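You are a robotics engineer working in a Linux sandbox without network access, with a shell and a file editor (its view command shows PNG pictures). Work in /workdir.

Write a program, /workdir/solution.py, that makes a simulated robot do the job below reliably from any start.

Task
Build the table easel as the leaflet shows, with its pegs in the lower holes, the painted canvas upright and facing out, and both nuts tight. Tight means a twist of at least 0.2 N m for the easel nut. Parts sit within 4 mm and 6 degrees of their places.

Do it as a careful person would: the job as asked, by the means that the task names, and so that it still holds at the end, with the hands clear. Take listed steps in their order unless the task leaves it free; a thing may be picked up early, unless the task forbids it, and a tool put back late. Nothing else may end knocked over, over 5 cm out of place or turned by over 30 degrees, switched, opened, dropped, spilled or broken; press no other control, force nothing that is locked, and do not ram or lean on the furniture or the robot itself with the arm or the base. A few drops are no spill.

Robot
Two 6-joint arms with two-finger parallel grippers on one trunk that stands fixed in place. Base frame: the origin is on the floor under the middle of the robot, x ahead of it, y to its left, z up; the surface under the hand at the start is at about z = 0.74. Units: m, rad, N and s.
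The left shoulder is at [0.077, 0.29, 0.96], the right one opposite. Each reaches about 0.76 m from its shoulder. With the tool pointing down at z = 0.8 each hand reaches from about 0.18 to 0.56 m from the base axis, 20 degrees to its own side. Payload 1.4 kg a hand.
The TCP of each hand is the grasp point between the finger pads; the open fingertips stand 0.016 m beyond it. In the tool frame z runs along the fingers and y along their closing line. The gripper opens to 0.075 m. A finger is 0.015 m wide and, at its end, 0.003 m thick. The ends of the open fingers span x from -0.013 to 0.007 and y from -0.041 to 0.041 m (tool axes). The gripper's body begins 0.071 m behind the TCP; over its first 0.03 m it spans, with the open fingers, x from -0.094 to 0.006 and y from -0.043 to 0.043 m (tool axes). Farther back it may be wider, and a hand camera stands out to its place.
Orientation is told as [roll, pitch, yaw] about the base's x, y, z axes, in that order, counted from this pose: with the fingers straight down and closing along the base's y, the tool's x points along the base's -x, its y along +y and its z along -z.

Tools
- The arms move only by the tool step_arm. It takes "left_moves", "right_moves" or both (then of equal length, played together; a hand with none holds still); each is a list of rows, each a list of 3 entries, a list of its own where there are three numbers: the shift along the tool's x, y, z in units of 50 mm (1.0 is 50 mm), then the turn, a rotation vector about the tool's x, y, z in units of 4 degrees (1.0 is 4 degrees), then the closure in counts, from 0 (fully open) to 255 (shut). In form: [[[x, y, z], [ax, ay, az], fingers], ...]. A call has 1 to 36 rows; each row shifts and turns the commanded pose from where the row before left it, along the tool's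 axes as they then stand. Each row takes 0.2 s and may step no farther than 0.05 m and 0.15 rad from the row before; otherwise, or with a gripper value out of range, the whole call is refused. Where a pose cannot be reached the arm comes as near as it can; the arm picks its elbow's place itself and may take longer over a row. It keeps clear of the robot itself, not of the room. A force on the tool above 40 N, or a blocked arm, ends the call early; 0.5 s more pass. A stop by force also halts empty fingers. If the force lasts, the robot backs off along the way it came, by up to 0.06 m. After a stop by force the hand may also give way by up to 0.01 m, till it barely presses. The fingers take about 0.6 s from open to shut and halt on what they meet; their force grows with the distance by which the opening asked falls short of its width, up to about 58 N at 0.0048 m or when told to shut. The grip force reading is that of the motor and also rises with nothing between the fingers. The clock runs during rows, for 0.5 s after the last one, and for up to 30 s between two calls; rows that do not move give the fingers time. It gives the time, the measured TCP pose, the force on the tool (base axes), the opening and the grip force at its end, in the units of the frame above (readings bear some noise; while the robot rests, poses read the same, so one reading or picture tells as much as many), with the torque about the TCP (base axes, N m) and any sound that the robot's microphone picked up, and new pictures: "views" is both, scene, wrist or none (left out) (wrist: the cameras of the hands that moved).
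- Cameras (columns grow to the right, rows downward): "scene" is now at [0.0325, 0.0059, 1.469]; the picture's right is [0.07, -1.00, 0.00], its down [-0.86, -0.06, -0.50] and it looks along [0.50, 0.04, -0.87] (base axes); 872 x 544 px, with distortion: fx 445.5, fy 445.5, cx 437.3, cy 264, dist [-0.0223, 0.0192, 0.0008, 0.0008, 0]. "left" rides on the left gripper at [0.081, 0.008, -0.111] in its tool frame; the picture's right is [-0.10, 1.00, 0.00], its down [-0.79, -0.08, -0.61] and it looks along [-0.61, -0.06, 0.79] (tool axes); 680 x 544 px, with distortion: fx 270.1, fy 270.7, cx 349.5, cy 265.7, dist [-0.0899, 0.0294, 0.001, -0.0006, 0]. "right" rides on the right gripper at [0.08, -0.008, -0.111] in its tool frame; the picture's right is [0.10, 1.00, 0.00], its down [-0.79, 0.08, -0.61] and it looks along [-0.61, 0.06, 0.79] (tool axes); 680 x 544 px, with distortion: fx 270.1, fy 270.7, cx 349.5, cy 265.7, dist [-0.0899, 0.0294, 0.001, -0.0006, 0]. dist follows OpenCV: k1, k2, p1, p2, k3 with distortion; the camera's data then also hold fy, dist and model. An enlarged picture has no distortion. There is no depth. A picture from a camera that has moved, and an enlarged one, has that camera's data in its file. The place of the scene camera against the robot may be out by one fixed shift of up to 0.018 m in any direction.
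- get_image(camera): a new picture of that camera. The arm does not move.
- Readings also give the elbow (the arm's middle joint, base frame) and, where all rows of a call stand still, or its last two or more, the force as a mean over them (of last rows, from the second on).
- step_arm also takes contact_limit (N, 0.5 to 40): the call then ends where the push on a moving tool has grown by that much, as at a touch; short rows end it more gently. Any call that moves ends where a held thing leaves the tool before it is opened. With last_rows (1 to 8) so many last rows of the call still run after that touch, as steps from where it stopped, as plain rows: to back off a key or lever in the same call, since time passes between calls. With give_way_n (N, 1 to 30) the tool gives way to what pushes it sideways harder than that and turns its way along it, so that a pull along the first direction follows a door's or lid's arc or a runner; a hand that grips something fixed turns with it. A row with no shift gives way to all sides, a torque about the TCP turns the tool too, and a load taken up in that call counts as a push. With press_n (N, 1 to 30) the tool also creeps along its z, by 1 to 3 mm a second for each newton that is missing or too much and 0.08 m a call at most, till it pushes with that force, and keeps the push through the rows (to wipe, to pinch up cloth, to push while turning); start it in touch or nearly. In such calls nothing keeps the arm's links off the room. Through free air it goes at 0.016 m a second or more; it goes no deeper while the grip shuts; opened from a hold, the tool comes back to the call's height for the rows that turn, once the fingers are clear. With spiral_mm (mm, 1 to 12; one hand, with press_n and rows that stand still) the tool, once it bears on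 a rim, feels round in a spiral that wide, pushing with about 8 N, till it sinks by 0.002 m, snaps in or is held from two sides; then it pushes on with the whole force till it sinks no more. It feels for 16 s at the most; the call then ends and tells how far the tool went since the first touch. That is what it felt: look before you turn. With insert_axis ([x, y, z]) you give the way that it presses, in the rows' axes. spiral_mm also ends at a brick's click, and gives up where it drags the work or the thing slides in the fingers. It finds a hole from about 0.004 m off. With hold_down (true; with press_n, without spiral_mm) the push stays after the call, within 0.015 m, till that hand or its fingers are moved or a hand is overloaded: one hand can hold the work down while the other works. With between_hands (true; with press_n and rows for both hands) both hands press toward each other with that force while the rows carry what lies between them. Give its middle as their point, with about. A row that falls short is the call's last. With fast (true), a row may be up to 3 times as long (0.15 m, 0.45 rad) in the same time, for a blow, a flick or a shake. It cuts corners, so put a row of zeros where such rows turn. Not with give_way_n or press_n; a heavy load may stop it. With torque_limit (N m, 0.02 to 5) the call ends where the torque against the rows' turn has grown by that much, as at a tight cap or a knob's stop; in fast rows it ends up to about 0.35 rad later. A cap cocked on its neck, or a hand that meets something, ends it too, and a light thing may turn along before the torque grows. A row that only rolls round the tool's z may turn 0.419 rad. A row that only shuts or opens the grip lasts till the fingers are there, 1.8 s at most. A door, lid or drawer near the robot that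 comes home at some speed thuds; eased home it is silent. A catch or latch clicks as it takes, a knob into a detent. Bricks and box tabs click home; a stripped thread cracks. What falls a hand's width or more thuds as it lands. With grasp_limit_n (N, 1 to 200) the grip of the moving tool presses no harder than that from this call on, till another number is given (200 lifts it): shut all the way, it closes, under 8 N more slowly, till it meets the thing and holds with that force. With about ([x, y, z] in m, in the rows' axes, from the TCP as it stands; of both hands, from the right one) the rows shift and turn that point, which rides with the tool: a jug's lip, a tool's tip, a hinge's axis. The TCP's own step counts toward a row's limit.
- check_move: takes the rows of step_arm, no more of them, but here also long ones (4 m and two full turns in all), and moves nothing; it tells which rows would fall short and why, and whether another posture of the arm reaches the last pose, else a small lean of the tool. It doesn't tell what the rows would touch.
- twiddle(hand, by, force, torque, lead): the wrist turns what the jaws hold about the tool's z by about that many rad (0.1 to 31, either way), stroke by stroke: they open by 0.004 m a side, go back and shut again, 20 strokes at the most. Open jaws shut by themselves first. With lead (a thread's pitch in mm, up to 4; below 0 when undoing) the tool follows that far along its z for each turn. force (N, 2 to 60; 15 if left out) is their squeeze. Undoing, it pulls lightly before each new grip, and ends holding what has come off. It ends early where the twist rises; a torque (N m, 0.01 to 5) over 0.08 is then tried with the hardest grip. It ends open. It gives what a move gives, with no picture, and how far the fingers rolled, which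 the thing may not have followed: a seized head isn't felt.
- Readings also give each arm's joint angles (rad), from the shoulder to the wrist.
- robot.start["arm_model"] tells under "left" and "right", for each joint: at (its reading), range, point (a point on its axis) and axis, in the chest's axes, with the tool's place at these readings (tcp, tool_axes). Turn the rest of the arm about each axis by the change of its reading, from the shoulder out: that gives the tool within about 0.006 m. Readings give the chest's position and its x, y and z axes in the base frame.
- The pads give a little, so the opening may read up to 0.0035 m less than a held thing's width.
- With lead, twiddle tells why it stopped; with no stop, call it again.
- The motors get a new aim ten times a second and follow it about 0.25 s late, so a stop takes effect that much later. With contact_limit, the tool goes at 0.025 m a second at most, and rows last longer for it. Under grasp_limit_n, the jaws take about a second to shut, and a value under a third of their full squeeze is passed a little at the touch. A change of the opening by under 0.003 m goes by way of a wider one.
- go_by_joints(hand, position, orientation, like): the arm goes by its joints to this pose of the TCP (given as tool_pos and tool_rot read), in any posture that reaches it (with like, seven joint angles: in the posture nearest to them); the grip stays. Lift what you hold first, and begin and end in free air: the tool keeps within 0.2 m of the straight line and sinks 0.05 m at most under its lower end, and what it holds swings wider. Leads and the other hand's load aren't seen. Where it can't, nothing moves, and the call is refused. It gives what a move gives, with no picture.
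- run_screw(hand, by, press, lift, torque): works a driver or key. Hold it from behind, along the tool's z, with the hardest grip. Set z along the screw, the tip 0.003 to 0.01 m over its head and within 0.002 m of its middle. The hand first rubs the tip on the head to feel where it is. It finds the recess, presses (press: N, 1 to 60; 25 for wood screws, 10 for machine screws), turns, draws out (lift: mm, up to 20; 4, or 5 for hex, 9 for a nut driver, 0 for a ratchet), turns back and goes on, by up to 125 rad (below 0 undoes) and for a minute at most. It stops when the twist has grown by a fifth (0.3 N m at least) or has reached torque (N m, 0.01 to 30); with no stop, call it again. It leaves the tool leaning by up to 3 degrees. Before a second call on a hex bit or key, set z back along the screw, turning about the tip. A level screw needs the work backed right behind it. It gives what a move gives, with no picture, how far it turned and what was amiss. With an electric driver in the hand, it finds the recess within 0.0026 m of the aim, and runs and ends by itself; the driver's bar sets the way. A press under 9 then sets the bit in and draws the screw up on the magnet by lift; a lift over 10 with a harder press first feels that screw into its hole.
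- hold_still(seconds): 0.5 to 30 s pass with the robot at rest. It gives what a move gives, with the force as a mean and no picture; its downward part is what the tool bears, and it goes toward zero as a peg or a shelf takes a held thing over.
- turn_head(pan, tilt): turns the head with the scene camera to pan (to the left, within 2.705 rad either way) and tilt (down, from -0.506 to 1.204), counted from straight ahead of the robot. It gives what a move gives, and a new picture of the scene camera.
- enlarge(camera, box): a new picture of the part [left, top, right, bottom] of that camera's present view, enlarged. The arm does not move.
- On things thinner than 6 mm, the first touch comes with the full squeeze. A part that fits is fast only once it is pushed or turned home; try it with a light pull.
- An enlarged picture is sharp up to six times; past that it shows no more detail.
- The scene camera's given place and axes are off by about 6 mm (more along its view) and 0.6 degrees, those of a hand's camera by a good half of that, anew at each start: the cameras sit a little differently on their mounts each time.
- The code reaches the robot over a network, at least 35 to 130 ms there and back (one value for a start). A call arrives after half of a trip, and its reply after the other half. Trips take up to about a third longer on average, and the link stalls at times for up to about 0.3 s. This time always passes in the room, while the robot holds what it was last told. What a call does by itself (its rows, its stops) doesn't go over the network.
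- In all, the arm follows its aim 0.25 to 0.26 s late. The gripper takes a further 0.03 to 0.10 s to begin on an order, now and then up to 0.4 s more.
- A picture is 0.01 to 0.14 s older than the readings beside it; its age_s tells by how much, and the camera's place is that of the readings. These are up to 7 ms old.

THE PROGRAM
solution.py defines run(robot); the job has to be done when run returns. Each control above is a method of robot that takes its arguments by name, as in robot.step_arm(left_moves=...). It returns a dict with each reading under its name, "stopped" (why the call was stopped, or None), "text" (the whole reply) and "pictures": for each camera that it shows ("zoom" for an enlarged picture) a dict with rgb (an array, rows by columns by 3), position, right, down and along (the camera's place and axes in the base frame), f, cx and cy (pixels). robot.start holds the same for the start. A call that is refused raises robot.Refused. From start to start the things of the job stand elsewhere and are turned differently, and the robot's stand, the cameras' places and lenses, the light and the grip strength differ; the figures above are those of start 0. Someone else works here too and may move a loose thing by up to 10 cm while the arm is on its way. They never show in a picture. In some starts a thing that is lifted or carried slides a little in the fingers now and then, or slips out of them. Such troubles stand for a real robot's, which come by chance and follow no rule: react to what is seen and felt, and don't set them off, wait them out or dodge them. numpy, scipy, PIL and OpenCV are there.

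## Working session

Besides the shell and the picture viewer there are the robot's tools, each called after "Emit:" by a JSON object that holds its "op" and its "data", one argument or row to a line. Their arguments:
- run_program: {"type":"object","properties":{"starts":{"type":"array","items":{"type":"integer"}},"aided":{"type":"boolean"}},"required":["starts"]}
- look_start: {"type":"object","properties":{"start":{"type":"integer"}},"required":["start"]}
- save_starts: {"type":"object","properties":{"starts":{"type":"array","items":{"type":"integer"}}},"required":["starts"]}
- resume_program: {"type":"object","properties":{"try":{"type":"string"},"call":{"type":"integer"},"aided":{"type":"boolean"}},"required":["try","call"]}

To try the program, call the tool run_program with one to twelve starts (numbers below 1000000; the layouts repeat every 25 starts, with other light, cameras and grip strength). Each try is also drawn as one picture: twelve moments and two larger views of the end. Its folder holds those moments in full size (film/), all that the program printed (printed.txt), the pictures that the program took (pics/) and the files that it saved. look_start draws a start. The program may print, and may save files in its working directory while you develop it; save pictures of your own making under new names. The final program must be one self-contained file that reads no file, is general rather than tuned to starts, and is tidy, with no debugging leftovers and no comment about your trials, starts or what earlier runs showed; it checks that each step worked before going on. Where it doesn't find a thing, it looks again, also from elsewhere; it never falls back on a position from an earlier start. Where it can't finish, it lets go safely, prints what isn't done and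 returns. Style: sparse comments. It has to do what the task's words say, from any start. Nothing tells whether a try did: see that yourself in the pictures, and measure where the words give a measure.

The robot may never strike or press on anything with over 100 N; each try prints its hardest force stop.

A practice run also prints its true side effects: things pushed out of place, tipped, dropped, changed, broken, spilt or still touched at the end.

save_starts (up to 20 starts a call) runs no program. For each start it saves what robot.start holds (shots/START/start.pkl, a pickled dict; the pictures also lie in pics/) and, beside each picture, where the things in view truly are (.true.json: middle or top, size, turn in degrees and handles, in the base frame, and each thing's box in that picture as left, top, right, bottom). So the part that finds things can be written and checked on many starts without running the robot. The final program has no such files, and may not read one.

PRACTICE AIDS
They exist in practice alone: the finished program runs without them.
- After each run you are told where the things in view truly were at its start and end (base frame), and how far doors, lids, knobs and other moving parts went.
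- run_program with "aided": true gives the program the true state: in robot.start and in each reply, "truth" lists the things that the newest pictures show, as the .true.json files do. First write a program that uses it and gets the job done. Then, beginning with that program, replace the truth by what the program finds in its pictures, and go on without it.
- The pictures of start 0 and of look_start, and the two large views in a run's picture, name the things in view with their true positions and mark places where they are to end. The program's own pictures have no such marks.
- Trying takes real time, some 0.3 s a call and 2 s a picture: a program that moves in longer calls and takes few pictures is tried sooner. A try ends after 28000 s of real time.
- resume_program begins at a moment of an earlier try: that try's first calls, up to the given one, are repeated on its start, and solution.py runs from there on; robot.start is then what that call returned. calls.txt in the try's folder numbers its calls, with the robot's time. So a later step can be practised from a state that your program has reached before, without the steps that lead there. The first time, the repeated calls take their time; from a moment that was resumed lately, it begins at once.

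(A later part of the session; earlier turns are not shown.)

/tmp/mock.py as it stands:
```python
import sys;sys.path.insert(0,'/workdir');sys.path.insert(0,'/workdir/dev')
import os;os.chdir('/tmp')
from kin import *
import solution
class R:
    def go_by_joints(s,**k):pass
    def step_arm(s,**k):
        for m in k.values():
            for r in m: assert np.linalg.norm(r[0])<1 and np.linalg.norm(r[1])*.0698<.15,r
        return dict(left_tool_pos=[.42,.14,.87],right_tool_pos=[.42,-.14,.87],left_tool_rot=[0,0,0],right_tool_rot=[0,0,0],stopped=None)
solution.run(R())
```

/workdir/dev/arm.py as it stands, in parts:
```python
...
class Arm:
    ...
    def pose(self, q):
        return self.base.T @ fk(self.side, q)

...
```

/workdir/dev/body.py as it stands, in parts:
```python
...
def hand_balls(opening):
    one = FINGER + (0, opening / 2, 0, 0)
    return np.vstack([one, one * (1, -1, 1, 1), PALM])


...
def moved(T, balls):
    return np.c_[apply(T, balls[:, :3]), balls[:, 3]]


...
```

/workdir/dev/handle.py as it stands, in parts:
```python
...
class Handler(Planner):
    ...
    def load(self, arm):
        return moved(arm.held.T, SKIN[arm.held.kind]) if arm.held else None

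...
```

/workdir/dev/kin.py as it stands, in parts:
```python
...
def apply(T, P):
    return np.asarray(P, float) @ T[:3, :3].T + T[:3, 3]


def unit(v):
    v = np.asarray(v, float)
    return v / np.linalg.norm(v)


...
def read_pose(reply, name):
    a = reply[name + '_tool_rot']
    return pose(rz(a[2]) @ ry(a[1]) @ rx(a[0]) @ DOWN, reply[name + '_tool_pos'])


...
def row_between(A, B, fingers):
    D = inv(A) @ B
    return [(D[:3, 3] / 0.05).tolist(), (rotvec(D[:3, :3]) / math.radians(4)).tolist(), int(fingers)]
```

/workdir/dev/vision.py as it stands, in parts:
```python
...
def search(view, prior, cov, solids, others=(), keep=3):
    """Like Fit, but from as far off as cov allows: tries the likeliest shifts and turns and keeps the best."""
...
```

```bash
cd /workdir/dev; cat harness.py mock.py sh.py truth.py; cd ../runs/018_start5; ls; cat log.txt | tail -60
```

```text
import pickle,glob,os,time,traceback,json
from job import *
import util
np.set_printoptions(precision=4,suppress=True,linewidth=190)
def fmt(w):
    if isinstance(w,np.ndarray) and w.shape==(6,): return '[%.1f %.1f %.1f|%.1f %.1f %.1f]'%(*(w[:3]*1e3),*np.degrees(w[3:]))
    if isinstance(w,(float,np.floating)): return '%.4g'%w
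    return str(w)
class Dev(Job):
    def __init__(s,robot):
        s.n=0;s.t=0;s.pic=0;s.last=None;s.tr=[];super().__init__(robot)
    def note(s,*w,f='log.txt'):
        open(f,'a').write('%d %.0fs '%(s.n,s.t)+' '.join(map(fmt,w))+'\n')
        if f=='log.txt':s.note(*w,f='all.txt')
    def call(s,control,**k):
        r=super().call(control,**k);s.n+=1;s.t=r.get('time_s',s.t)
        if r.get('stopped'):s.note('STOPPED',control,r['stopped'])
        if 'left_tool_pos' in r:
            s.reply={k:v for k,v in r.items() if k!='pictures'}
            extra=[l for l in r['text'].split('\n') if any(w in l.lower() for w in('sound','click','thud','crack','heard'))]
            if extra:s.note('SOUND',extra)
            open('replies.txt','a').write(f'--- {s.n} {control}\n'+r['text']+'\n')
        return r
    def trace(s,view,group,fit):
        if s.last is not view:s.pic+=1;s.tr=[];s.last=view
        s.tr.append(fit.trace);r=group[0]
        if fit.count:s.note('  pic',s.pic,'+'.join(t.kind for t in group[:2])+('..' if len(group)>2 else ''),'OK' if fit.good else 'BAD','n%d q%.2f c%.1f'%(fit.count,fit.quality,fit.cost),offset(fit.prior,fit.W),f='all.txt')
        os.makedirs('ov',exist_ok=True);im=util.overlay(view,s.tr)
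        cv2.imwrite('ov/%03d.jpg'%s.pic,im[:,:,::-1],[1,85])
    def __getstate__(s):
        return {k:v for k,v in s.__dict__.items() if k not in('robot','last','tr')}|dict(last=None,tr=[])
    def mark(s,name):
        s.note('MARK',name);c=s.__class__;s.__class__=Dev;pickle.dump(s,open('ck_%d.pkl'%s.n,'wb'));s.__class__=c
        open('/workdir/runs/marks.txt','a').write(json.dumps([os.getcwd(),s.n,s.t,name,s.arms[0].read.tolist(),s.arms[1].read.tolist()])+'\n')
        if name==s.stop:raise KeyboardInterrupt
def refresh(j):
    for o,n in zip(j.slots,easel_slots()):
        o.__dict__.update({k:v for k,v in n.__dict__.items() if k not in('part','on')})
    for t in j.things:t.shape=SHAPES[t.kind]
def start(robot,cls=Dev,stop=None):
    if robot.start.get('time_s',1)==0: j=cls(robot)
    else:
        d,n=open('/workdir/dev/resume.txt').read().split()
        j=pickle.load(open(f'/workdir/runs/{d}/ck_{n}.pkl','rb'));j.__class__=cls;j.robot=robot;refresh(j);j.note('RESUMED',d,n)
    j.stop=stop;t0=time.time()
    try:j.build()
    except KeyboardInterrupt:pass
    except Exception:
        j.note(traceback.format_exc());print(traceback.format_exc()[-200:]);j.stop=None;j.mark('failed')
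    print('end',j.n,'%.0f s sim, %.0f s real'%(j.t,time.time()-t0))
    return j
from plan import *
from truth import *
import pickle
np.set_printoptions(precision=3,suppress=True,linewidth=170)
class R0:
    def __init__(s,n):s.start=pickle.load(open(f'/workdir/shots/{n}/start.pkl','rb'))
def mock(n,cls=Planner):
    if n>5:
        b=pickle.load(open(f'/tmp/bench{n}.pkl','rb'));b.__class__=cls;b.slots,b.site=easel_slots(),None;return b
    b=cls(R0(n))
    for a in b.arms:
        a.base.T=np.eye(4);a.read=ik(a.side,pose(rz(1.22*a.side)@DOWN,(.13,.56*a.side,.98)));a.refresh()
    F=true_frames(true_things(n))
    for k in('upright board','canvas board'):b.boards.append(b.add(k,[f for f in F if f.kind==k][0].T,spread(1,1)))
    for f in F:
        if 'board' not in f.kind:
            T=f.T.copy()
            if f.kind=='peg':T=pose(T[:3,:3],f.middle-T[:3,:3]@f.shape.centre)
            b.add(f.kind,T,spread(1,1))
    b.edge=b.boards[1].T[0,3]-.15-EDGE.get(n,.05)
    b.table=Chart.__new__(Chart);b.table.level=TABLE;X=b.table.place(np.indices(Chart.SIZE).transpose(1,2,0))
    b.clear=(X[...,0]>b.edge)&(X[...,1]<b.boards[0].T[1,3]+.14)&(X[...,1]>b.boards[1].T[1,3]-.33)
    return b
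EDGE={}
import __main__
class R:pass
__main__.R=R
import sys,glob;sys.path.insert(0,'/workdir/dev')
from util import *
# usage: sh.py run cols width pics...
d=glob.glob(f'/workdir/runs/{sys.argv[1]}*')[0];N=sys.argv[4:]
F=[f'{d}/ov/{int(n):03d}.jpg' if n.isdigit() else f'{d}/{n}' for n in N]
sheet(F,'/workdir/pics/s.png',int(sys.argv[2]),int(sys.argv[3]),N)
from belief import *
from parts import *
import json
KIND={'easel cross rail':'rail','easel foot':'foot','easel upright':'upright','ledge peg':'peg','easel ledge':'ledge','painted canvas':'canvas','easel head rail':'head','easel nut':'nut','canvas board':'canvas board','upright board':'upright board'}
def true_things(start): return json.load(open(f'/workdir/shots/{start%25}/pics/000_scene.true.json'))['things']
def true_frames(things):
    out=[]
    for t in things:
        k=KIND.get(t['name'])
        if k is None: continue
        S=SHAPES[k];R=rz(math.radians(t['yaw']))
        if k=='upright': R=R@rx(math.pi/2)@rz(math.pi)
        if k=='head' and 8<t['tilt']<13: R=R@rx(-.19)
        f=Frame(pose(R,np.array(t['centre'])-R@S.centre),None,k);f.tilt=t['tilt'];out.append(f)
    return out
all.txt
calls.txt
ck_179.pkl
ck_197.pkl
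ck_207.pkl
ck_213.pkl
ck_238.pkl
ck_297.pkl
film
film.png
log.txt
ov
pics
printed.txt
replies.txt
solution.py
182 354s seen [-2.6 1.9 28.5|0.5 0.6 0.7] 2
186 356s seen [-0.7 0.0 29.6|0.2 0.1 0.1] 2
190 360s settle [-0.2 -0.7 0.6|-0.2 0.1 -0.0]
191 362s peck [-0.7 -0.1 21.0|-0.1 0.2 -0.1]
192 364s shove 0 1 0 [-0.6 0.2 -0.1|0.2 0.1 -0.0] [-0.9  1.   1.8]
193 365s shove 0 0 0 [-0.3 -0.9 -0.0|-0.1 0.2 0.1] [-0.2  1.   0.7]
197 369s placed [1.1 -2.0 0.2|-1.7 0.2 -0.3]
197 369s MARK done upright
197 369s fetch upright left 0.3852 5 [ 0.     -0.0076  0.0946] [ 0.      0.9397 -0.342 ]
203 382s take upright [0.3 -0.9 1.0|0.4 0.1 0.5]
205 384s width 0.0172 0.018
207 386s turn 1 0.2162
207 386s MARK holds upright
210 398s vantage 7.54 0.8897 45
213 409s MARK over upright
217 411s seen [-3.4 0.3 30.1|0.4 0.6 -0.1] 2
222 414s seen [-1.7 0.7 29.5|0.2 0.5 -0.1] 2
227 416s seen [-0.4 0.9 29.6|0.2 0.3 0.2] 2
231 421s settle [0.4 0.5 -0.6|0.1 0.1 0.2]
232 422s peck [-0.4 -0.4 22.8|-0.2 0.1 0.0]
233 424s shove 0 1 0 [-1.5 0.8 0.4|0.1 0.5 0.3] [-2.5  0.7  1.9]
234 425s shove 0 0 0 [-1.1 0.1 0.7|0.0 0.2 -0.1] [-0.1  0.9 -1. ]
238 429s placed [-1.0 0.5 0.8|-0.9 0.3 -0.2]
238 429s MARK done upright
238 429s aside peg right [ 0.3613 -0.1701  0.7525] -0.2618
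252 466s take peg [-4.2 -0.3 -47.6|0.1 1.0 0.6]
254 467s width 0 0.013
257 470s moved the fingers missed the peg
265 472s review [] []
265 472s aside peg right [ 0.4037 -0.4949  0.7465] 2.88
267 476s moved a part is not where it was
275 481s review [] []
275 481s aside peg right [ 0.4037 -0.4949  0.7465] 2.88
277 486s moved a part is not where it was
285 490s review [] []
285 490s aside peg right [ 0.4376 -0.2756  0.7525] -0.5236
287 494s moved a part is not where it was
295 498s review [] []
295 498s aside peg right [ 0.4226 -0.2756  0.7525] -0.5236
297 502s moved a part is not where it was
297 502s Traceback (most recent call last):
  File "/workdir/dev/harness.py", line 46, in start
    try:j.build()
        ~~~~~~~^^
  File "/workdir/dev/job.py", line 262, in build
    self.fill(slot)
    ~~~~~~~~~^^^^^^
  File "/workdir/dev/job.py", line 244, in fill
    arm = self.fetch(slot)
  File "/workdir/dev/job.py", line 57, in fetch
    self.shift_aside(self.loose(slot.kind)[0], endings)
    ~~~~~~~~~~~~~~~~^^^^^^^^^^^^^^^^^^^^^^^^^^^^^^^^^^^
  File "/workdir/dev/job.py", line 41, in shift_aside
    self.take(arm, part, grasp)
    ~~~~~~~~~^^^^^^^^^^^^^^^^^^
  File "/workdir/dev/handle.py", line 137, in take
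    raise Moved('a part is not where it was')
handle.Moved: a part is not where it was

297 502s MARK failed
```

```bash
cd /workdir/runs/018_start5; grep -n "^2[3-9][0-9] " all.txt | head -90; grep -A3 -E "^--- (24[0-9]|25[0-3]) " replies.txt | cut -c1-400 | head -70
```

```text
85:231 421s settle [0.4 0.5 -0.6|0.1 0.1 0.2]
86:232 422s peck [-0.4 -0.4 22.8|-0.2 0.1 0.0]
87:233 424s shove 0 1 0 [-1.5 0.8 0.4|0.1 0.5 0.3] [-2.5  0.7  1.9]
88:234 425s shove 0 0 0 [-1.1 0.1 0.7|0.0 0.2 -0.1] [-0.1  0.9 -1. ]
89:238 429s   pic 69 canvas board OK n87 q0.99 c0.1 [-0.8 0.1 -0.1|-0.0 -0.0 0.0]
90:238 429s   pic 69 upright OK n190 q0.96 c0.5 [0.5 -0.1 0.2|-0.2 -0.1 0.2]
91:238 429s   pic 69 canvas OK n66 q0.95 c1.0 [0.2 0.6 -0.4|-0.0 -0.0 0.0]
92:238 429s   pic 69 peg OK n18 q0.87 c0.4 [1.2 -0.0 0.0|-0.0 -0.0 0.0]
93:238 429s   pic 69 peg OK n15 q0.94 c0.1 [0.7 -0.1 -0.1|-0.1 -0.0 0.0]
94:238 429s   pic 69 nut OK n21 q0.87 c0.1 [-0.0 -0.6 -0.1|0.2 -0.0 0.0]
95:238 429s   pic 69 upright OK n105 q0.99 c0.6 [0.3 0.9 0.2|0.1 0.1 -0.0]
96:238 429s placed [-1.0 0.5 0.8|-0.9 0.3 -0.2]
97:238 429s MARK done upright
98:238 429s aside peg right [ 0.3613 -0.1701  0.7525] -0.2618
99:243 453s   pic 70 canvas board OK n182 q0.98 c0.2 [-0.2 0.1 0.4|-0.0 -0.1 0.1]
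100:243 453s   pic 70 upright OK n92 q0.95 c1.6 [0.8 0.8 0.5|-0.0 -0.1 0.5]
101:243 453s   pic 70 canvas BAD n6 q1.00 c0.5 [-0.0 0.6 0.3|0.1 -0.0 0.0]
102:243 453s   pic 70 ledge OK n16 q0.98 c2.3 [0.4 -0.2 -1.2|0.0 -0.1 0.0]
103:243 453s   pic 70 rail BAD n22 q0.59 c0.1 [0.1 0.2 -0.0|-0.0 0.0 -0.0]
104:243 453s   pic 70 foot OK n95 q0.87 c0.1 [0.3 0.2 -0.2|0.0 -0.0 -0.0]
105:243 453s   pic 70 foot OK n72 q0.94 c3.1 [0.6 1.9 -0.5|0.0 0.0 -0.4]
106:243 453s   pic 70 head OK n55 q0.77 c0.0 [0.2 -0.2 -0.1|-0.0 0.0 -0.0]
107:243 453s   pic 70 peg OK n33 q0.99 c7.6 [0.1 2.2 -1.0|0.0 -0.0 -0.4]
108:243 453s   pic 70 nut OK n81 q0.96 c7.4 [2.0 -2.7 -2.2|0.4 1.0 0.5]
109:243 453s   pic 70 peg OK n30 q1.00 c0.8 [-0.4 1.5 -1.1|0.1 0.0 -0.2]
110:244 453s   pic 71 peg OK n95 q0.83 c1.5 [-0.2 -0.2 0.6|0.4 -0.0 -0.1]
111:252 466s take peg [-4.2 -0.3 -47.6|0.1 1.0 0.6]
112:254 467s width 0 0.013
113:257 470s moved the fingers missed the peg
114:265 472s   pic 72 peg OK n37 q0.91 c0.8 [2.6 1.7 -5.5|-0.0 0.0 0.5]
115:265 472s   pic 72 canvas OK n144 q1.00 c0.4 [-0.1 0.9 -1.5|-0.1 0.0 0.0]
116:265 472s   pic 72 head OK n134 q1.00 c0.6 [-0.4 1.0 2.2|-0.3 -0.2 0.0]
117:265 472s   pic 72 ledge OK n226 q0.96 c0.3 [-1.1 -0.4 -1.1|0.4 0.0 -0.1]
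118:265 472s   pic 72 nut OK n62 q0.94 c1.7 [6.9 9.0 -12.7|-0.6 0.6 0.0]
119:265 472s review [] []
120:265 472s aside peg right [ 0.4037 -0.4949  0.7465] 2.88
121:267 476s   pic 73 upright board BAD n248 q0.44 c3.5 [-1.0 0.5 -0.1|0.6 -0.5 0.1]
122:267 476s   pic 73 canvas board BAD n189 q0.40 c25.9 [4.3 1.7 7.8|1.0 -0.4 -0.4]
123:267 476s   pic 73 upright BAD n7 q0.67 c0.9 [0.3 -0.7 -0.0|-0.0 -0.0 0.1]
124:267 476s   pic 73 canvas BAD n58 q0.40 c14.6 [3.1 -2.0 -0.3|0.1 -0.1 -0.5]
125:267 476s   pic 73 ledge BAD n77 q0.62 c1.1 [0.8 -0.1 1.6|0.0 -0.1 0.0]
126:267 476s   pic 73 rail BAD n41 q0.14 c0.0 [0.1 -0.0 0.1|0.0 -0.0 0.0]
127:267 476s   pic 73 foot BAD n22 q0.27 c0.1 [-0.2 0.2 -0.2|0.0 0.0 0.0]
128:267 476s   pic 73 foot BAD n87 q0.18 c1.6 [0.3 0.3 0.8|0.1 -0.1 -0.1]
129:267 476s   pic 73 peg BAD n57 q0.02 c0.2 [0.3 0.2 0.6|-0.1 -0.0 0.0]
130:267 476s   pic 73 nut BAD n24 q0.36 c0.2 [0.2 -0.6 -0.4|-0.2 0.2 -0.0]
131:267 476s   pic 73 peg BAD n42 q0.00 c0.0 [0.0 -0.0 0.0|-0.0 -0.0 0.0]
132:267 476s moved a part is not where it was
133:275 481s   pic 74 peg OK n24 q0.83 c0.1 [0.9 0.8 -1.9|-0.2 0.0 0.3]
134:275 481s   pic 74 canvas OK n143 q1.00 c0.1 [0.3 0.6 -1.1|-0.1 0.0 0.0]
135:275 481s   pic 74 head OK n134 q1.00 c0.3 [-0.3 0.9 1.9|-0.1 -0.1 0.0]
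136:275 481s   pic 74 ledge OK n229 q0.95 c0.2 [-1.1 -0.4 -1.1|0.3 0.0 0.0]
137:275 481s   pic 74 nut OK n62 q0.97 c1.3 [6.5 8.4 -12.3|-0.1 0.3 -0.0]
138:275 481s review [] []
139:275 481s aside peg right [ 0.4037 -0.4949  0.7465] 2.88
140:277 486s   pic 75 upright board BAD n237 q0.39 c1.2 [-0.7 0.3 -0.2|0.3 -0.3 0.1]
141:277 486s   pic 75 canvas board BAD n205 q0.34 c10.8 [3.7 0.6 4.7|0.5 -0.2 -0.3]
142:277 486s   pic 75 upright OK n36 q0.78 c2.0 [-0.4 0.2 0.7|0.1 -0.1 -0.2]
143:277 486s   pic 75 canvas BAD n31 q0.17 c3.4 [1.5 -0.4 -1.1|0.1 -0.1 -0.2]
144:277 486s   pic 75 ledge BAD n74 q0.68 c1.0 [-0.2 -0.1 0.5|-0.4 0.2 0.0]
145:277 486s   pic 75 rail BAD n38 q0.06 c0.1 [-0.0 -0.1 -0.1|-0.0 0.0 0.0]
146:277 486s   pic 75 foot BAD n18 q0.40 c0.4 [-0.6 -0.5 0.3|0.1 -0.0 -0.0]
147:277 486s   pic 75 foot BAD n93 q0.19 c0.1 [0.1 0.0 -0.2|0.0 0.0 0.0]
148:277 486s   pic 75 peg BAD n50 q0.03 c0.2 [-0.4 0.7 0.2|-0.0 0.0 -0.0]
149:277 486s   pic 75 nut BAD n22 q0.43 c0.3 [0.1 0.2 -1.0|-0.2 0.2 0.0]
150:277 486s   pic 75 peg BAD n36 q0.01 c0.1 [-0.3 0.1 0.4|-0.0 0.0 -0.0]
151:277 486s moved a part is not where it was
152:285 490s   pic 76 canvas OK n143 q1.00 c0.1 [0.3 0.5 -0.8|-0.0 0.0 0.0]
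153:285 490s   pic 76 head OK n136 q1.00 c0.1 [-0.2 0.6 1.4|-0.0 -0.1 0.0]
154:285 490s   pic 76 ledge OK n228 q0.95 c0.1 [-0.9 -0.4 -1.0|0.0 -0.0 0.0]
155:285 490s   pic 76 nut OK n62 q0.97 c1.1 [6.3 8.1 -11.6|-0.0 0.2 0.0]
156:285 490s review [] []
157:285 490s aside peg right [ 0.4376 -0.2756  0.7525] -0.5236
158:287 494s   pic 77 upright board BAD n228 q0.29 c1.0 [-0.6 0.3 0.6|0.2 -0.3 0.0]
159:287 494s   pic 77 canvas board BAD n211 q0.27 c15.6 [3.8 1.5 6.7|0.4 -0.3 -0.2]
160:287 494s   pic 77 upright OK n34 q0.72 c3.1 [-0.4 -0.2 0.7|-0.1 -0.2 -0.1]
161:287 494s   pic 77 canvas BAD n48 q0.47 c16.9 [3.2 -1.9 -1.2|0.2 -0.3 -0.4]
162:287 494s   pic 77 ledge OK n69 q0.74 c0.2 [0.0 0.0 0.6|-0.1 0.0 0.0]
163:287 494s   pic 77 rail BAD n36 q0.00 c0.0 [-0.0 -0.0 -0.0|-0.0 -0.0 0.0]
164:287 494s   pic 77 foot BAD n17 q0.53 c0.2 [0.0 0.1 0.1|0.1 -0.0 -0.0]
165:287 494s   pic 77 foot BAD n88 q0.12 c0.1 [0.1 0.2 -0.1|-0.0 -0.0 -0.0]
166:287 494s   pic 77 peg BAD n47 q0.05 c0.0 [-0.0 -0.3 -0.2|0.2 0.0 -0.1]
167:287 494s   pic 77 nut BAD n21 q0.62 c0.4 [0.9 2.6 -1.3|-0.3 -0.1 0.0]
168:287 494s   pic 77 peg BAD n34 q0.01 c0.0 [-0.3 0.2 0.4|-0.1 0.0 -0.0]
169:287 494s moved a part is not where it was
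170:295 498s   pic 78 peg OK n33 q0.89 c0.2 [1.0 1.3 -3.6|0.5 -0.0 0.3]
171:295 498s   pic 78 canvas OK n142 q1.00 c0.0 [0.3 0.6 -0.6|0.1 -0.0 -0.0]
172:295 498s   pic 78 head OK n136 q1.00 c0.1 [-0.1 0.5 1.0|-0.0 0.0 0.0]
173:295 498s   pic 78 ledge OK n225 q0.96 c0.1 [-0.8 -0.4 -0.8|-0.0 0.0 -0.0]
174:295 498s   pic 78 nut OK n62 q0.97 c1.1 [6.4 8.1 -11.6|-0.2 -0.1 0.0]
--- 240 step_arm
time_s: 443.3
left_tool_pos: [0.1214, 0.5706, 0.9844]
left_tool_rot: [-0.021, -0.068, 1.196]
--
--- 241 step_arm
time_s: 451.7
left_tool_pos: [0.1205, 0.5708, 0.9849]
left_tool_rot: [-0.019, -0.07, 1.197]
--
--- 242 step_arm
time_s: 453.1
left_tool_pos: [0.1205, 0.5709, 0.985]
left_tool_rot: [-0.019, -0.07, 1.197]
--
--- 245 step_arm
time_s: 455.2
left_tool_pos: [0.1205, 0.571, 0.9851]
left_tool_rot: [-0.019, -0.072, 1.197]
--
--- 246 step_arm
time_s: 456.4
left_tool_pos: [0.1204, 0.571, 0.9851]
left_tool_rot: [-0.019, -0.072, 1.197]
--
--- 247 step_arm
time_s: 457.9
left_tool_pos: [0.1204, 0.571, 0.9852]
left_tool_rot: [-0.019, -0.072, 1.197]
--
--- 248 step_arm
time_s: 459.3
left_tool_pos: [0.1204, 0.5711, 0.9853]
left_tool_rot: [-0.019, -0.072, 1.197]
--
--- 249 step_arm
time_s: 460.7
left_tool_pos: [0.1204, 0.5711, 0.9853]
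left_tool_rot: [-0.019, -0.072, 1.197]
--
--- 250 step_arm
time_s: 462.3
left_tool_pos: [0.1204, 0.5712, 0.9854]
left_tool_rot: [-0.019, -0.072, 1.199]
--
--- 251 step_arm
time_s: 463.9
left_tool_pos: [0.1202, 0.5714, 0.9856]
left_tool_rot: [-0.019, -0.073, 1.199]
--
--- 252 step_arm
time_s: 465.5
left_tool_pos: [0.1202, 0.5715, 0.9857]
left_tool_rot: [-0.019, -0.073, 1.199]
--
--- 253 step_arm
time_s: 466.7
left_tool_pos: [0.1202, 0.5715, 0.9857]
left_tool_rot: [-0.019, -0.073, 1.199]
```

```bash
cd /workdir/runs/018_start5; awk '/^--- 24[0-9] |^--- 25[0-7] /{p=1} /^--- 258/{p=0} p' replies.txt | grep -v -E "^left|chest|head pan|right_elbow|right_grasp" | cut -c1-500 | head -120
```

```text
--- 240 step_arm
time_s: 443.3
right_tool_pos: [0.3368, -0.0967, 0.8626]
right_tool_rot: [1.269, -0.679, 0.443]
right_wrist_force: [0.0, 0.4, 1.3]
right_moment: [-0.04, 0.02, 0.02]
right_gripper_width: 0.075
right_joint angles: [0.175, 0.679, 0.0, 1.85, 0.922, 0.246, -1.019]
--- 241 step_arm
time_s: 451.7
right_tool_pos: [0.292, -0.262, 0.8073]
right_tool_rot: [0.094, -0.387, 0.033]
right_wrist_force: [1.8, 0.8, 0.2]
right_moment: [0.01, 0.03, 0.01]
right_gripper_width: 0.035
right_joint angles: [0.103, -0.058, 0.0, 2.651, 0.155, 1.503, 0.065]
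right joints allow a turn about the tool's z of: [2.094, -2.269]
--- 242 step_arm
time_s: 453.1
right_tool_pos: [0.2912, -0.2737, 0.8071]
right_tool_rot: [0.051, -0.433, -0.06]
right_wrist_force: [1.9, -0.5, 0.0]
right_moment: [0.02, 0.03, -0.01]
right_gripper_width: 0.035
right_joint angles: [0.098, -0.101, 0.0, 2.702, 0.106, 1.587, 0.143]
right joints allow a turn about the tool's z of: [2.094, -2.443]
--- 245 step_arm
time_s: 455.2
right_tool_pos: [0.2912, -0.2738, 0.8007]
right_tool_rot: [0.051, -0.433, -0.061]
right_wrist_force: [0.2, 0.5, 0.2]
right_moment: [-0.01, 0.03, 0.02]
right_gripper_width: 0.027
right_joint angles: [0.098, -0.075, 0.0, 2.716, 0.065, 1.587, 0.143]
right hand out of reach, approached as far as the arm can: row 1 (row 1: the arm would meet the robot's body; short by 0.004 m and 0.0 rad)
right joints allow a turn about the tool's z of: [2.094, -2.443]
--- 246 step_arm
time_s: 456.4
right_tool_pos: [0.2896, -0.2741, 0.8031]
right_tool_rot: [0.052, -0.433, -0.063]
right_wrist_force: [-0.3, -0.4, 1.5]
right_moment: [0.01, 0.05, 0.02]
right_gripper_width: 0.027
right_joint angles: [0.096, -0.091, 0.0, 2.716, 0.082, 1.587, 0.145]
right joints allow a turn about the tool's z of: [2.094, -2.443]
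--- 247 step_arm
time_s: 457.9
right_tool_pos: [0.2881, -0.274, 0.8028]
right_tool_rot: [0.052, -0.427, -0.065]
right_wrist_force: [-0.4, -0.3, 0.9]
right_moment: [0.0, 0.04, 0.01]
right_gripper_width: 0.027
right_joint angles: [0.096, -0.091, 0.0, 2.716, 0.087, 1.587, 0.147]
right joints allow a turn about the tool's z of: [2.094, -2.443]
--- 248 step_arm
time_s: 459.3
right_tool_pos: [0.2874, -0.2738, 0.8025]
right_tool_rot: [0.051, -0.423, -0.063]
right_wrist_force: [-0.5, -0.1, 1.4]
right_moment: [0.0, 0.01, -0.01]
right_gripper_width: 0.027
right_joint angles: [0.098, -0.093, 0.0, 2.716, 0.091, 1.587, 0.147]
right joints allow a turn about the tool's z of: [2.094, -2.443]
--- 249 step_arm
time_s: 460.7
right_tool_pos: [0.2856, -0.274, 0.8019]
right_tool_rot: [0.051, -0.415, -0.066]
right_wrist_force: [1.1, -0.7, 0.2]
right_moment: [-0.06, 0.01, 0.02]
right_gripper_width: 0.027
right_joint angles: [0.098, -0.089, 0.0, 2.716, 0.096, 1.587, 0.15]
right hand out of reach, approached as far as the arm can: row 4 (row 4: the arm would meet the robot's body; short by 0.006 m and 0.0 rad)
right joints allow a turn about the tool's z of: [2.094, -2.443]
--- 250 step_arm
time_s: 462.3
right_tool_pos: [0.285, -0.2729, 0.8027]
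right_tool_rot: [0.047, -0.419, -0.065]
right_wrist_force: [0.4, -0.1, 1.3]
right_moment: [0.0, 0.04, 0.05]
right_gripper_width: 0.027
right_joint angles: [0.106, -0.098, 0.0, 2.719, 0.098, 1.593, 0.155]
right joints allow a turn about the tool's z of: [2.094, -2.443]
--- 251 step_arm
time_s: 463.9
right_tool_pos: [0.285, -0.2727, 0.8028]
right_tool_rot: [0.056, -0.417, -0.068]
right_wrist_force: [-1.1, 0.4, -0.2]
right_moment: [0.01, 0.01, 0.0]
right_gripper_width: 0.027
right_joint angles: [0.099, -0.098, 0.0, 2.719, 0.099, 1.583, 0.154]
right joints allow a turn about the tool's z of: [2.094, -2.443]
--- 252 step_arm
time_s: 465.5
right_tool_pos: [0.2848, -0.2734, 0.8035]
right_tool_rot: [0.053, -0.419, -0.07]
right_wrist_force: [0.3, 0.6, 1.0]
right_moment: [0.01, 0.01, 0.0]
right_gripper_width: 0.027
right_joint angles: [0.099, -0.103, 0.0, 2.719, 0.105, 1.587, 0.155]
right joints allow a turn about the tool's z of: [2.094, -2.443]
--- 253 step_arm
time_s: 466.7
right_tool_pos: [0.2714, -0.2736, 0.8438]
right_tool_rot: [0.056, -0.4, -0.079]
right_wrist_force: [0.0, -0.6, -1.1]
right_moment: [0.01, -0.02, 0.02]
right_gripper_width: 0.0
right_joint angles: [0.103, -0.298, 0.0, 2.651, 0.384, 1.587, 0.168]
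right joints allow a turn about the tool's z of: [1.92, -2.443]
--- 254 step_arm
time_s: 467.4
right_tool_pos: [0.2715, -0.2735, 0.8439]
right_tool_rot: [0.056, -0.4, -0.079]
right_wrist_force: [0.6, 0.0, -1.0]
right_mean force: [0.21, -0.12, -1.33]
right_moment: [0.03, 0.0, 0.02]
right_gripper_width: 0.0
right_joint angles: [0.103, -0.298, 0.0, 2.651, 0.384, 1.587, 0.168]
right joints allow a turn about the tool's z of: [1.92, -2.443]
--- 255 step_arm
```

```bash
cd /workdir/runs/018_start5; ls film | head -30; python -c "
from PIL import Image
im=Image.open('film.png');print(im.size)"; grep -h "robot's body" ../*/replies.txt | cut -c1-200 | sort | uniq -c | sort -rn | head; grep -h "out of reach" ../*/replies.txt | grep -v "robot's body" | cut -c1-220 | head
```

```text
00_0s.png
01_39s.png
02_77s.png
03_101s.png
04_130s.png
05_162s.png
06_203s.png
07_248s.png
08_301s.png
09_354s.png
10_452s.png
11_502s.png
(1280, 1000)
      1 right hand out of reach, approached as far as the arm can: row 4 (row 4: the arm would meet the robot's body; short by 0.031 m and 0.105 rad)
      1 right hand out of reach, approached as far as the arm can: row 4 (row 4: the arm would meet the robot's body; short by 0.006 m and 0.0 rad)
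      1 right hand out of reach, approached as far as the arm can: row 3 (row 3: the arm would meet the robot's body; short by 0.036 m and 0.122 rad)
      1 right hand out of reach, approached as far as the arm can: row 3 (row 3: the arm would meet the robot's body; short by 0.017 m and 0.052 rad)
      1 right hand out of reach, approached as far as the arm can: row 3 (row 3: the arm would meet the robot's body; short by 0.014 m and 0.052 rad)
      1 right hand out of reach, approached as far as the arm can: row 13 (row 13: the arm would meet the robot's body; short by 0.01 m and 0.035 rad)
      1 right hand out of reach, approached as far as the arm can: row 11 (row 11: the arm would meet the robot's body; short by 0.009 m and 0.017 rad)
      1 right hand out of reach, approached as far as the arm can: row 11 (row 11: the arm would meet the robot's body; short by 0.006 m and 0.017 rad)
      1 right hand out of reach, approached as far as the arm can: row 1 (row 1: the arm would meet the robot's body; short by 0.036 m and 0.14 rad)
      1 right hand out of reach, approached as far as the arm can: row 1 (row 1: the arm would meet the robot's body; short by 0.036 m and 0.122 rad)
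```

View /workdir/runs/018_start5/film.png

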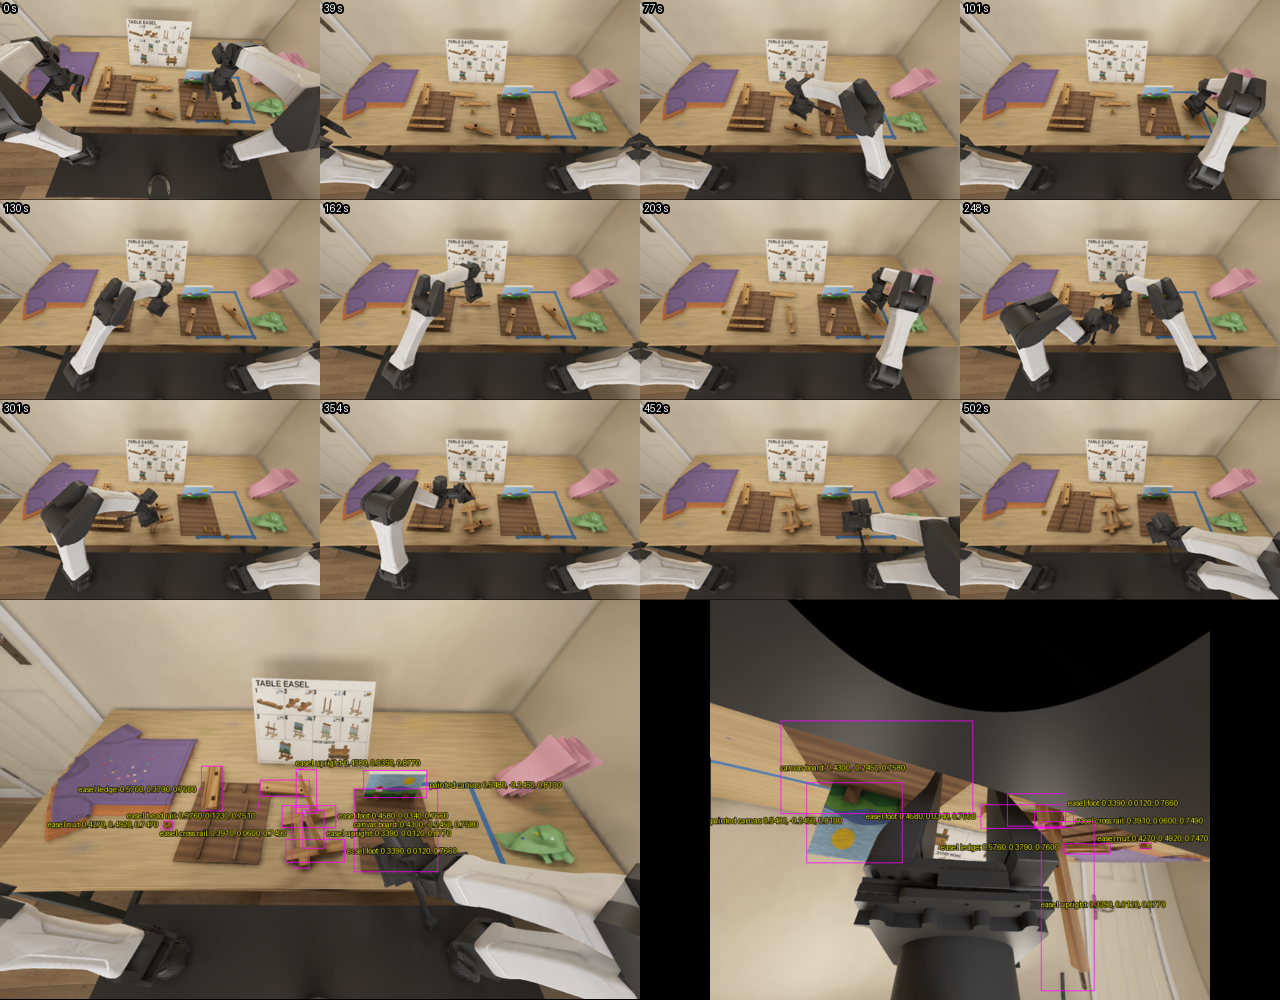

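```bash
cd /workdir
cat > solution.py <<'E'
import sys;sys.path.insert(0,'/workdir/dev')
from body import *
import pickle
def run(robot):
    rng=np.random.default_rng(0);out=[]
    T0=read_pose(robot.start,'right')
    while len(out)<260:
        yaw,pitch,roll=rng.uniform((-1.2,-1.2,-.9),(1.6,.7,.9))
        R=rz(yaw)@ry(pitch)@rx(roll)@rz(rng.uniform(-2,2))@DOWN
        if R[2,2]>-0.1: continue
        p=np.array([rng.uniform(.3,.48),rng.uniform(-.6,.1),rng.uniform(.76,.98)])
        d=np.array([-1,0,0.]) if rng.random()<.7 else unit(rng.normal(0,1,3)*(1,1,.5)-(1,0,0))
        P=[pose(R,p+d*.007*k) for k in range(36)]
        Q=[ik(-1,T,.02) for T in P]
        n=next((k for k,q in enumerate(Q) if q is None),36)
        if n<15: continue
        P=P[:n];H=moved(P[-1],hand_balls(.075))
        if H[:,0].min()>.19: continue
        rows=[row_between(A,B,0) for A,B in zip([T0]+P,P)]
        try:r=robot.check_move(right_moves=rows)
        except robot.Refused as e: print('ref',str(e)[:80]);continue
        out.append((P,Q[:n],r['text']))
    pickle.dump(out,open('probe.pkl','wb'))
E
```

```text
(no output)
```

Emit:
{"op": "run_program", "data": {
  "starts": [0]
}}

```text
start 0: the program ran to its end; ended at 24 s after 260 calls; force stops 0; side effects: none; picture: runs/019_start0/film.png
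truly, at the start (base frame, m): easel cross rail middle [0.596, 0.052, 0.749], turned 14.0 degrees; easel foot middle [0.489, -0.385, 0.77], turned -3.0 degrees; easel upright middle [0.349, 0.362, 0.76], turned 1.0 degrees; ledge peg middle [0.377, -0.238, 0.752], turned -91.0 degrees; easel foot middle [0.415, -0.073, 0.771], turned 37.0 degrees; easel upright middle [0.399, 0.363, 0.76], turned 1.0 degrees; ledge peg middle [0.376, -0.293, 0.752], turned -91.0 degrees; easel ledge middle [0.661, 0.233, 0.75], turned 89.0 degrees; painted canvas middle [0.609, -0.213, 0.81], turned -91.0 degrees; easel head rail middle [0.507, 0.275, 0.757], turned 32.0 degrees; easel nut middle [0.579, -0.338, 0.75], turned -72.0 degrees; easel nut middle [0.304, -0.184, 0.747], turned 134.0 degrees; canvas board middle [0.491, -0.211, 0.758], turned -91.0 degrees; upright board middle [0.474, 0.364, 0.747], turned -89.0 degrees
truly, at the end (base frame, m): easel cross rail middle [0.596, 0.052, 0.749], turned 14.0 degrees; easel foot middle [0.489, -0.385, 0.77], turned -3.0 degrees; easel upright middle [0.349, 0.362, 0.76], turned 1.0 degrees; ledge peg middle [0.377, -0.238, 0.752], turned -91.0 degrees; easel foot middle [0.415, -0.073, 0.771], turned 37.0 degrees; easel upright middle [0.399, 0.363, 0.76], turned 1.0 degrees; ledge peg middle [0.376, -0.293, 0.752], turned -91.0 degrees; easel ledge middle [0.661, 0.233, 0.75], turned 89.0 degrees; painted canvas middle [0.609, -0.213, 0.81], turned -91.0 degrees; easel head rail middle [0.507, 0.275, 0.757], turned 32.0 degrees; easel nut middle [0.579, -0.338, 0.75], turned -72.0 degrees; easel nut middle [0.304, -0.184, 0.747], turned 134.0 degrees; canvas board middle [0.491, -0.211, 0.758], turned -91.0 degrees;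 upright board middle [0.474, 0.364, 0.747], turned -89.0 degrees
```

```bash
cd /workdir/runs/019_start0; python -c "
import pickle,re,collections
o=pickle.load(open('probe.pkl','rb'))
for k in (0,1,2,5): print(o[k][2][:700],'\n---')
c=collections.Counter()
for P,Q,t in o:
    for m in re.findall(r'rows? [\d, to-]+: ([^;)]*)',t): c[m]+=1
print(c)
"
```

```text
right hand would fall short: row 16, 17, 18, 19, 20, 21, 22, 23, 24, 25, 26, 27, 28, 29, 30, 31, 32, 33, 34, 35, 36 (row 16: the arm would meet the robot's body; short by 0.009 m and 0.0 rad; no clear posture reaches the last pose from here; it does with the tool turned by [0.105, 0.314, -0.401] rad about the base axes) 
---
every row is in reach 
---
every row is in reach 
---
right hand would fall short: row 1 (row 1: joint 4 at its end (1 is at the shoulder); short by 0.262 m and 0.89 rad; another posture of the arm reaches the last pose) 
---
Counter({"the arm would meet the robot's body": 144, 'the arm would meet the other arm': 19, 'joint 4 at its end (1 is at the shoulder': 3})
```

```bash
cd /workdir/runs/019_start0; cat > /tmp/pb.py <<'E'
import sys;sys.path.insert(0,'/workdir/dev')
from body import *
import pickle,re
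np.set_printoptions(precision=3,suppress=True,linewidth=170)
o=pickle.load(open('/workdir/runs/019_start0/probe.pkl','rb'))
good,bad=[],[]
for P,Q,t in o:
    m=re.search(r"\(row (\d+): (.*?); short by ([\d.]+)",t)
    if not m: good+=[(P[k],Q[k]) for k in range(0,len(P),3)]+[(P[-1],Q[-1])];continue
    k=int(m[1])-1
    if k==0 or 'body' not in m[2]: continue
    good+=[(P[j],Q[j]) for j in range(k-1,-1,-3)];bad.append((P[k],Q[k],P[k-1],Q[k-1],float(m[3])))
if __name__=='__main__':
    print(len(good),len(bad))
    import matplotlib;matplotlib.use('Agg');import matplotlib.pyplot as plt
    f,a=plt.subplots(1,2,figsize=(16,8))
    for T,q in good:
        c=apply(T,(.082,0,-.113));a[0].plot(c[0],c[2],'g.',ms=3);a[1].plot(c[0],c[1],'g.',ms=3)
    for T,q,*_ in bad:
        c=apply(T,(.082,0,-.113));a[0].plot(c[0],c[2],'r.');a[1].plot(c[0],c[1],'r.')
    plt.tight_layout();plt.savefig('/workdir/pics/s.png',dpi=70)
E
python /tmp/pb.py
```

```text
2289 141Traceback (most recent call last):
  File "/tmp/pb.py", line 15, in <module>
    import matplotlib;matplotlib.use('Agg');import matplotlib.pyplot as plt
    ^^^^^^^^^^^^^^^^^
ModuleNotFoundError: No module named 'matplotlib'
```

```bash
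cd /workdir; cat > /tmp/pb2.py <<'E'
import sys;sys.path.insert(0,'/tmp')
from pb import *
im=np.full((800,1400,3),255,np.uint8)
def dot(c,col,r):
    cv2.circle(im,(int((c[0]+.05)*1500),int((1.2-c[2])*1500)),r,col,-1)
    cv2.circle(im,(700+int((c[0]+.05)*1000),int((.15-c[1])*1000)),r,col,-1)
for T,q in good:dot(apply(T,(.082,0,-.113)),(0,160,0),1)
for T,q,*_ in bad:dot(apply(T,(.082,0,-.113)),(0,0,255),3)
for x in np.arange(0,.4,.05):
    cv2.putText(im,'%.2f'%x,(int((x+.05)*1500),790),0,.4,(0,0,0));cv2.putText(im,'%.2f'%x,(700+int((x+.05)*1000),790),0,.4,(0,0,0))
for z in np.arange(.7,1.2,.05):cv2.putText(im,'%.2f'%z,(0,int((1.2-z)*1500)),0,.4,(0,0,0))
for y in np.arange(-.6,.15,.1):cv2.putText(im,'%.2f'%y,(700,int((.15-y)*1000)),0,.4,(0,0,0))
cv2.imwrite('pics/s.png',im)
E
python /tmp/pb2.py
```

```text
(no output)
```

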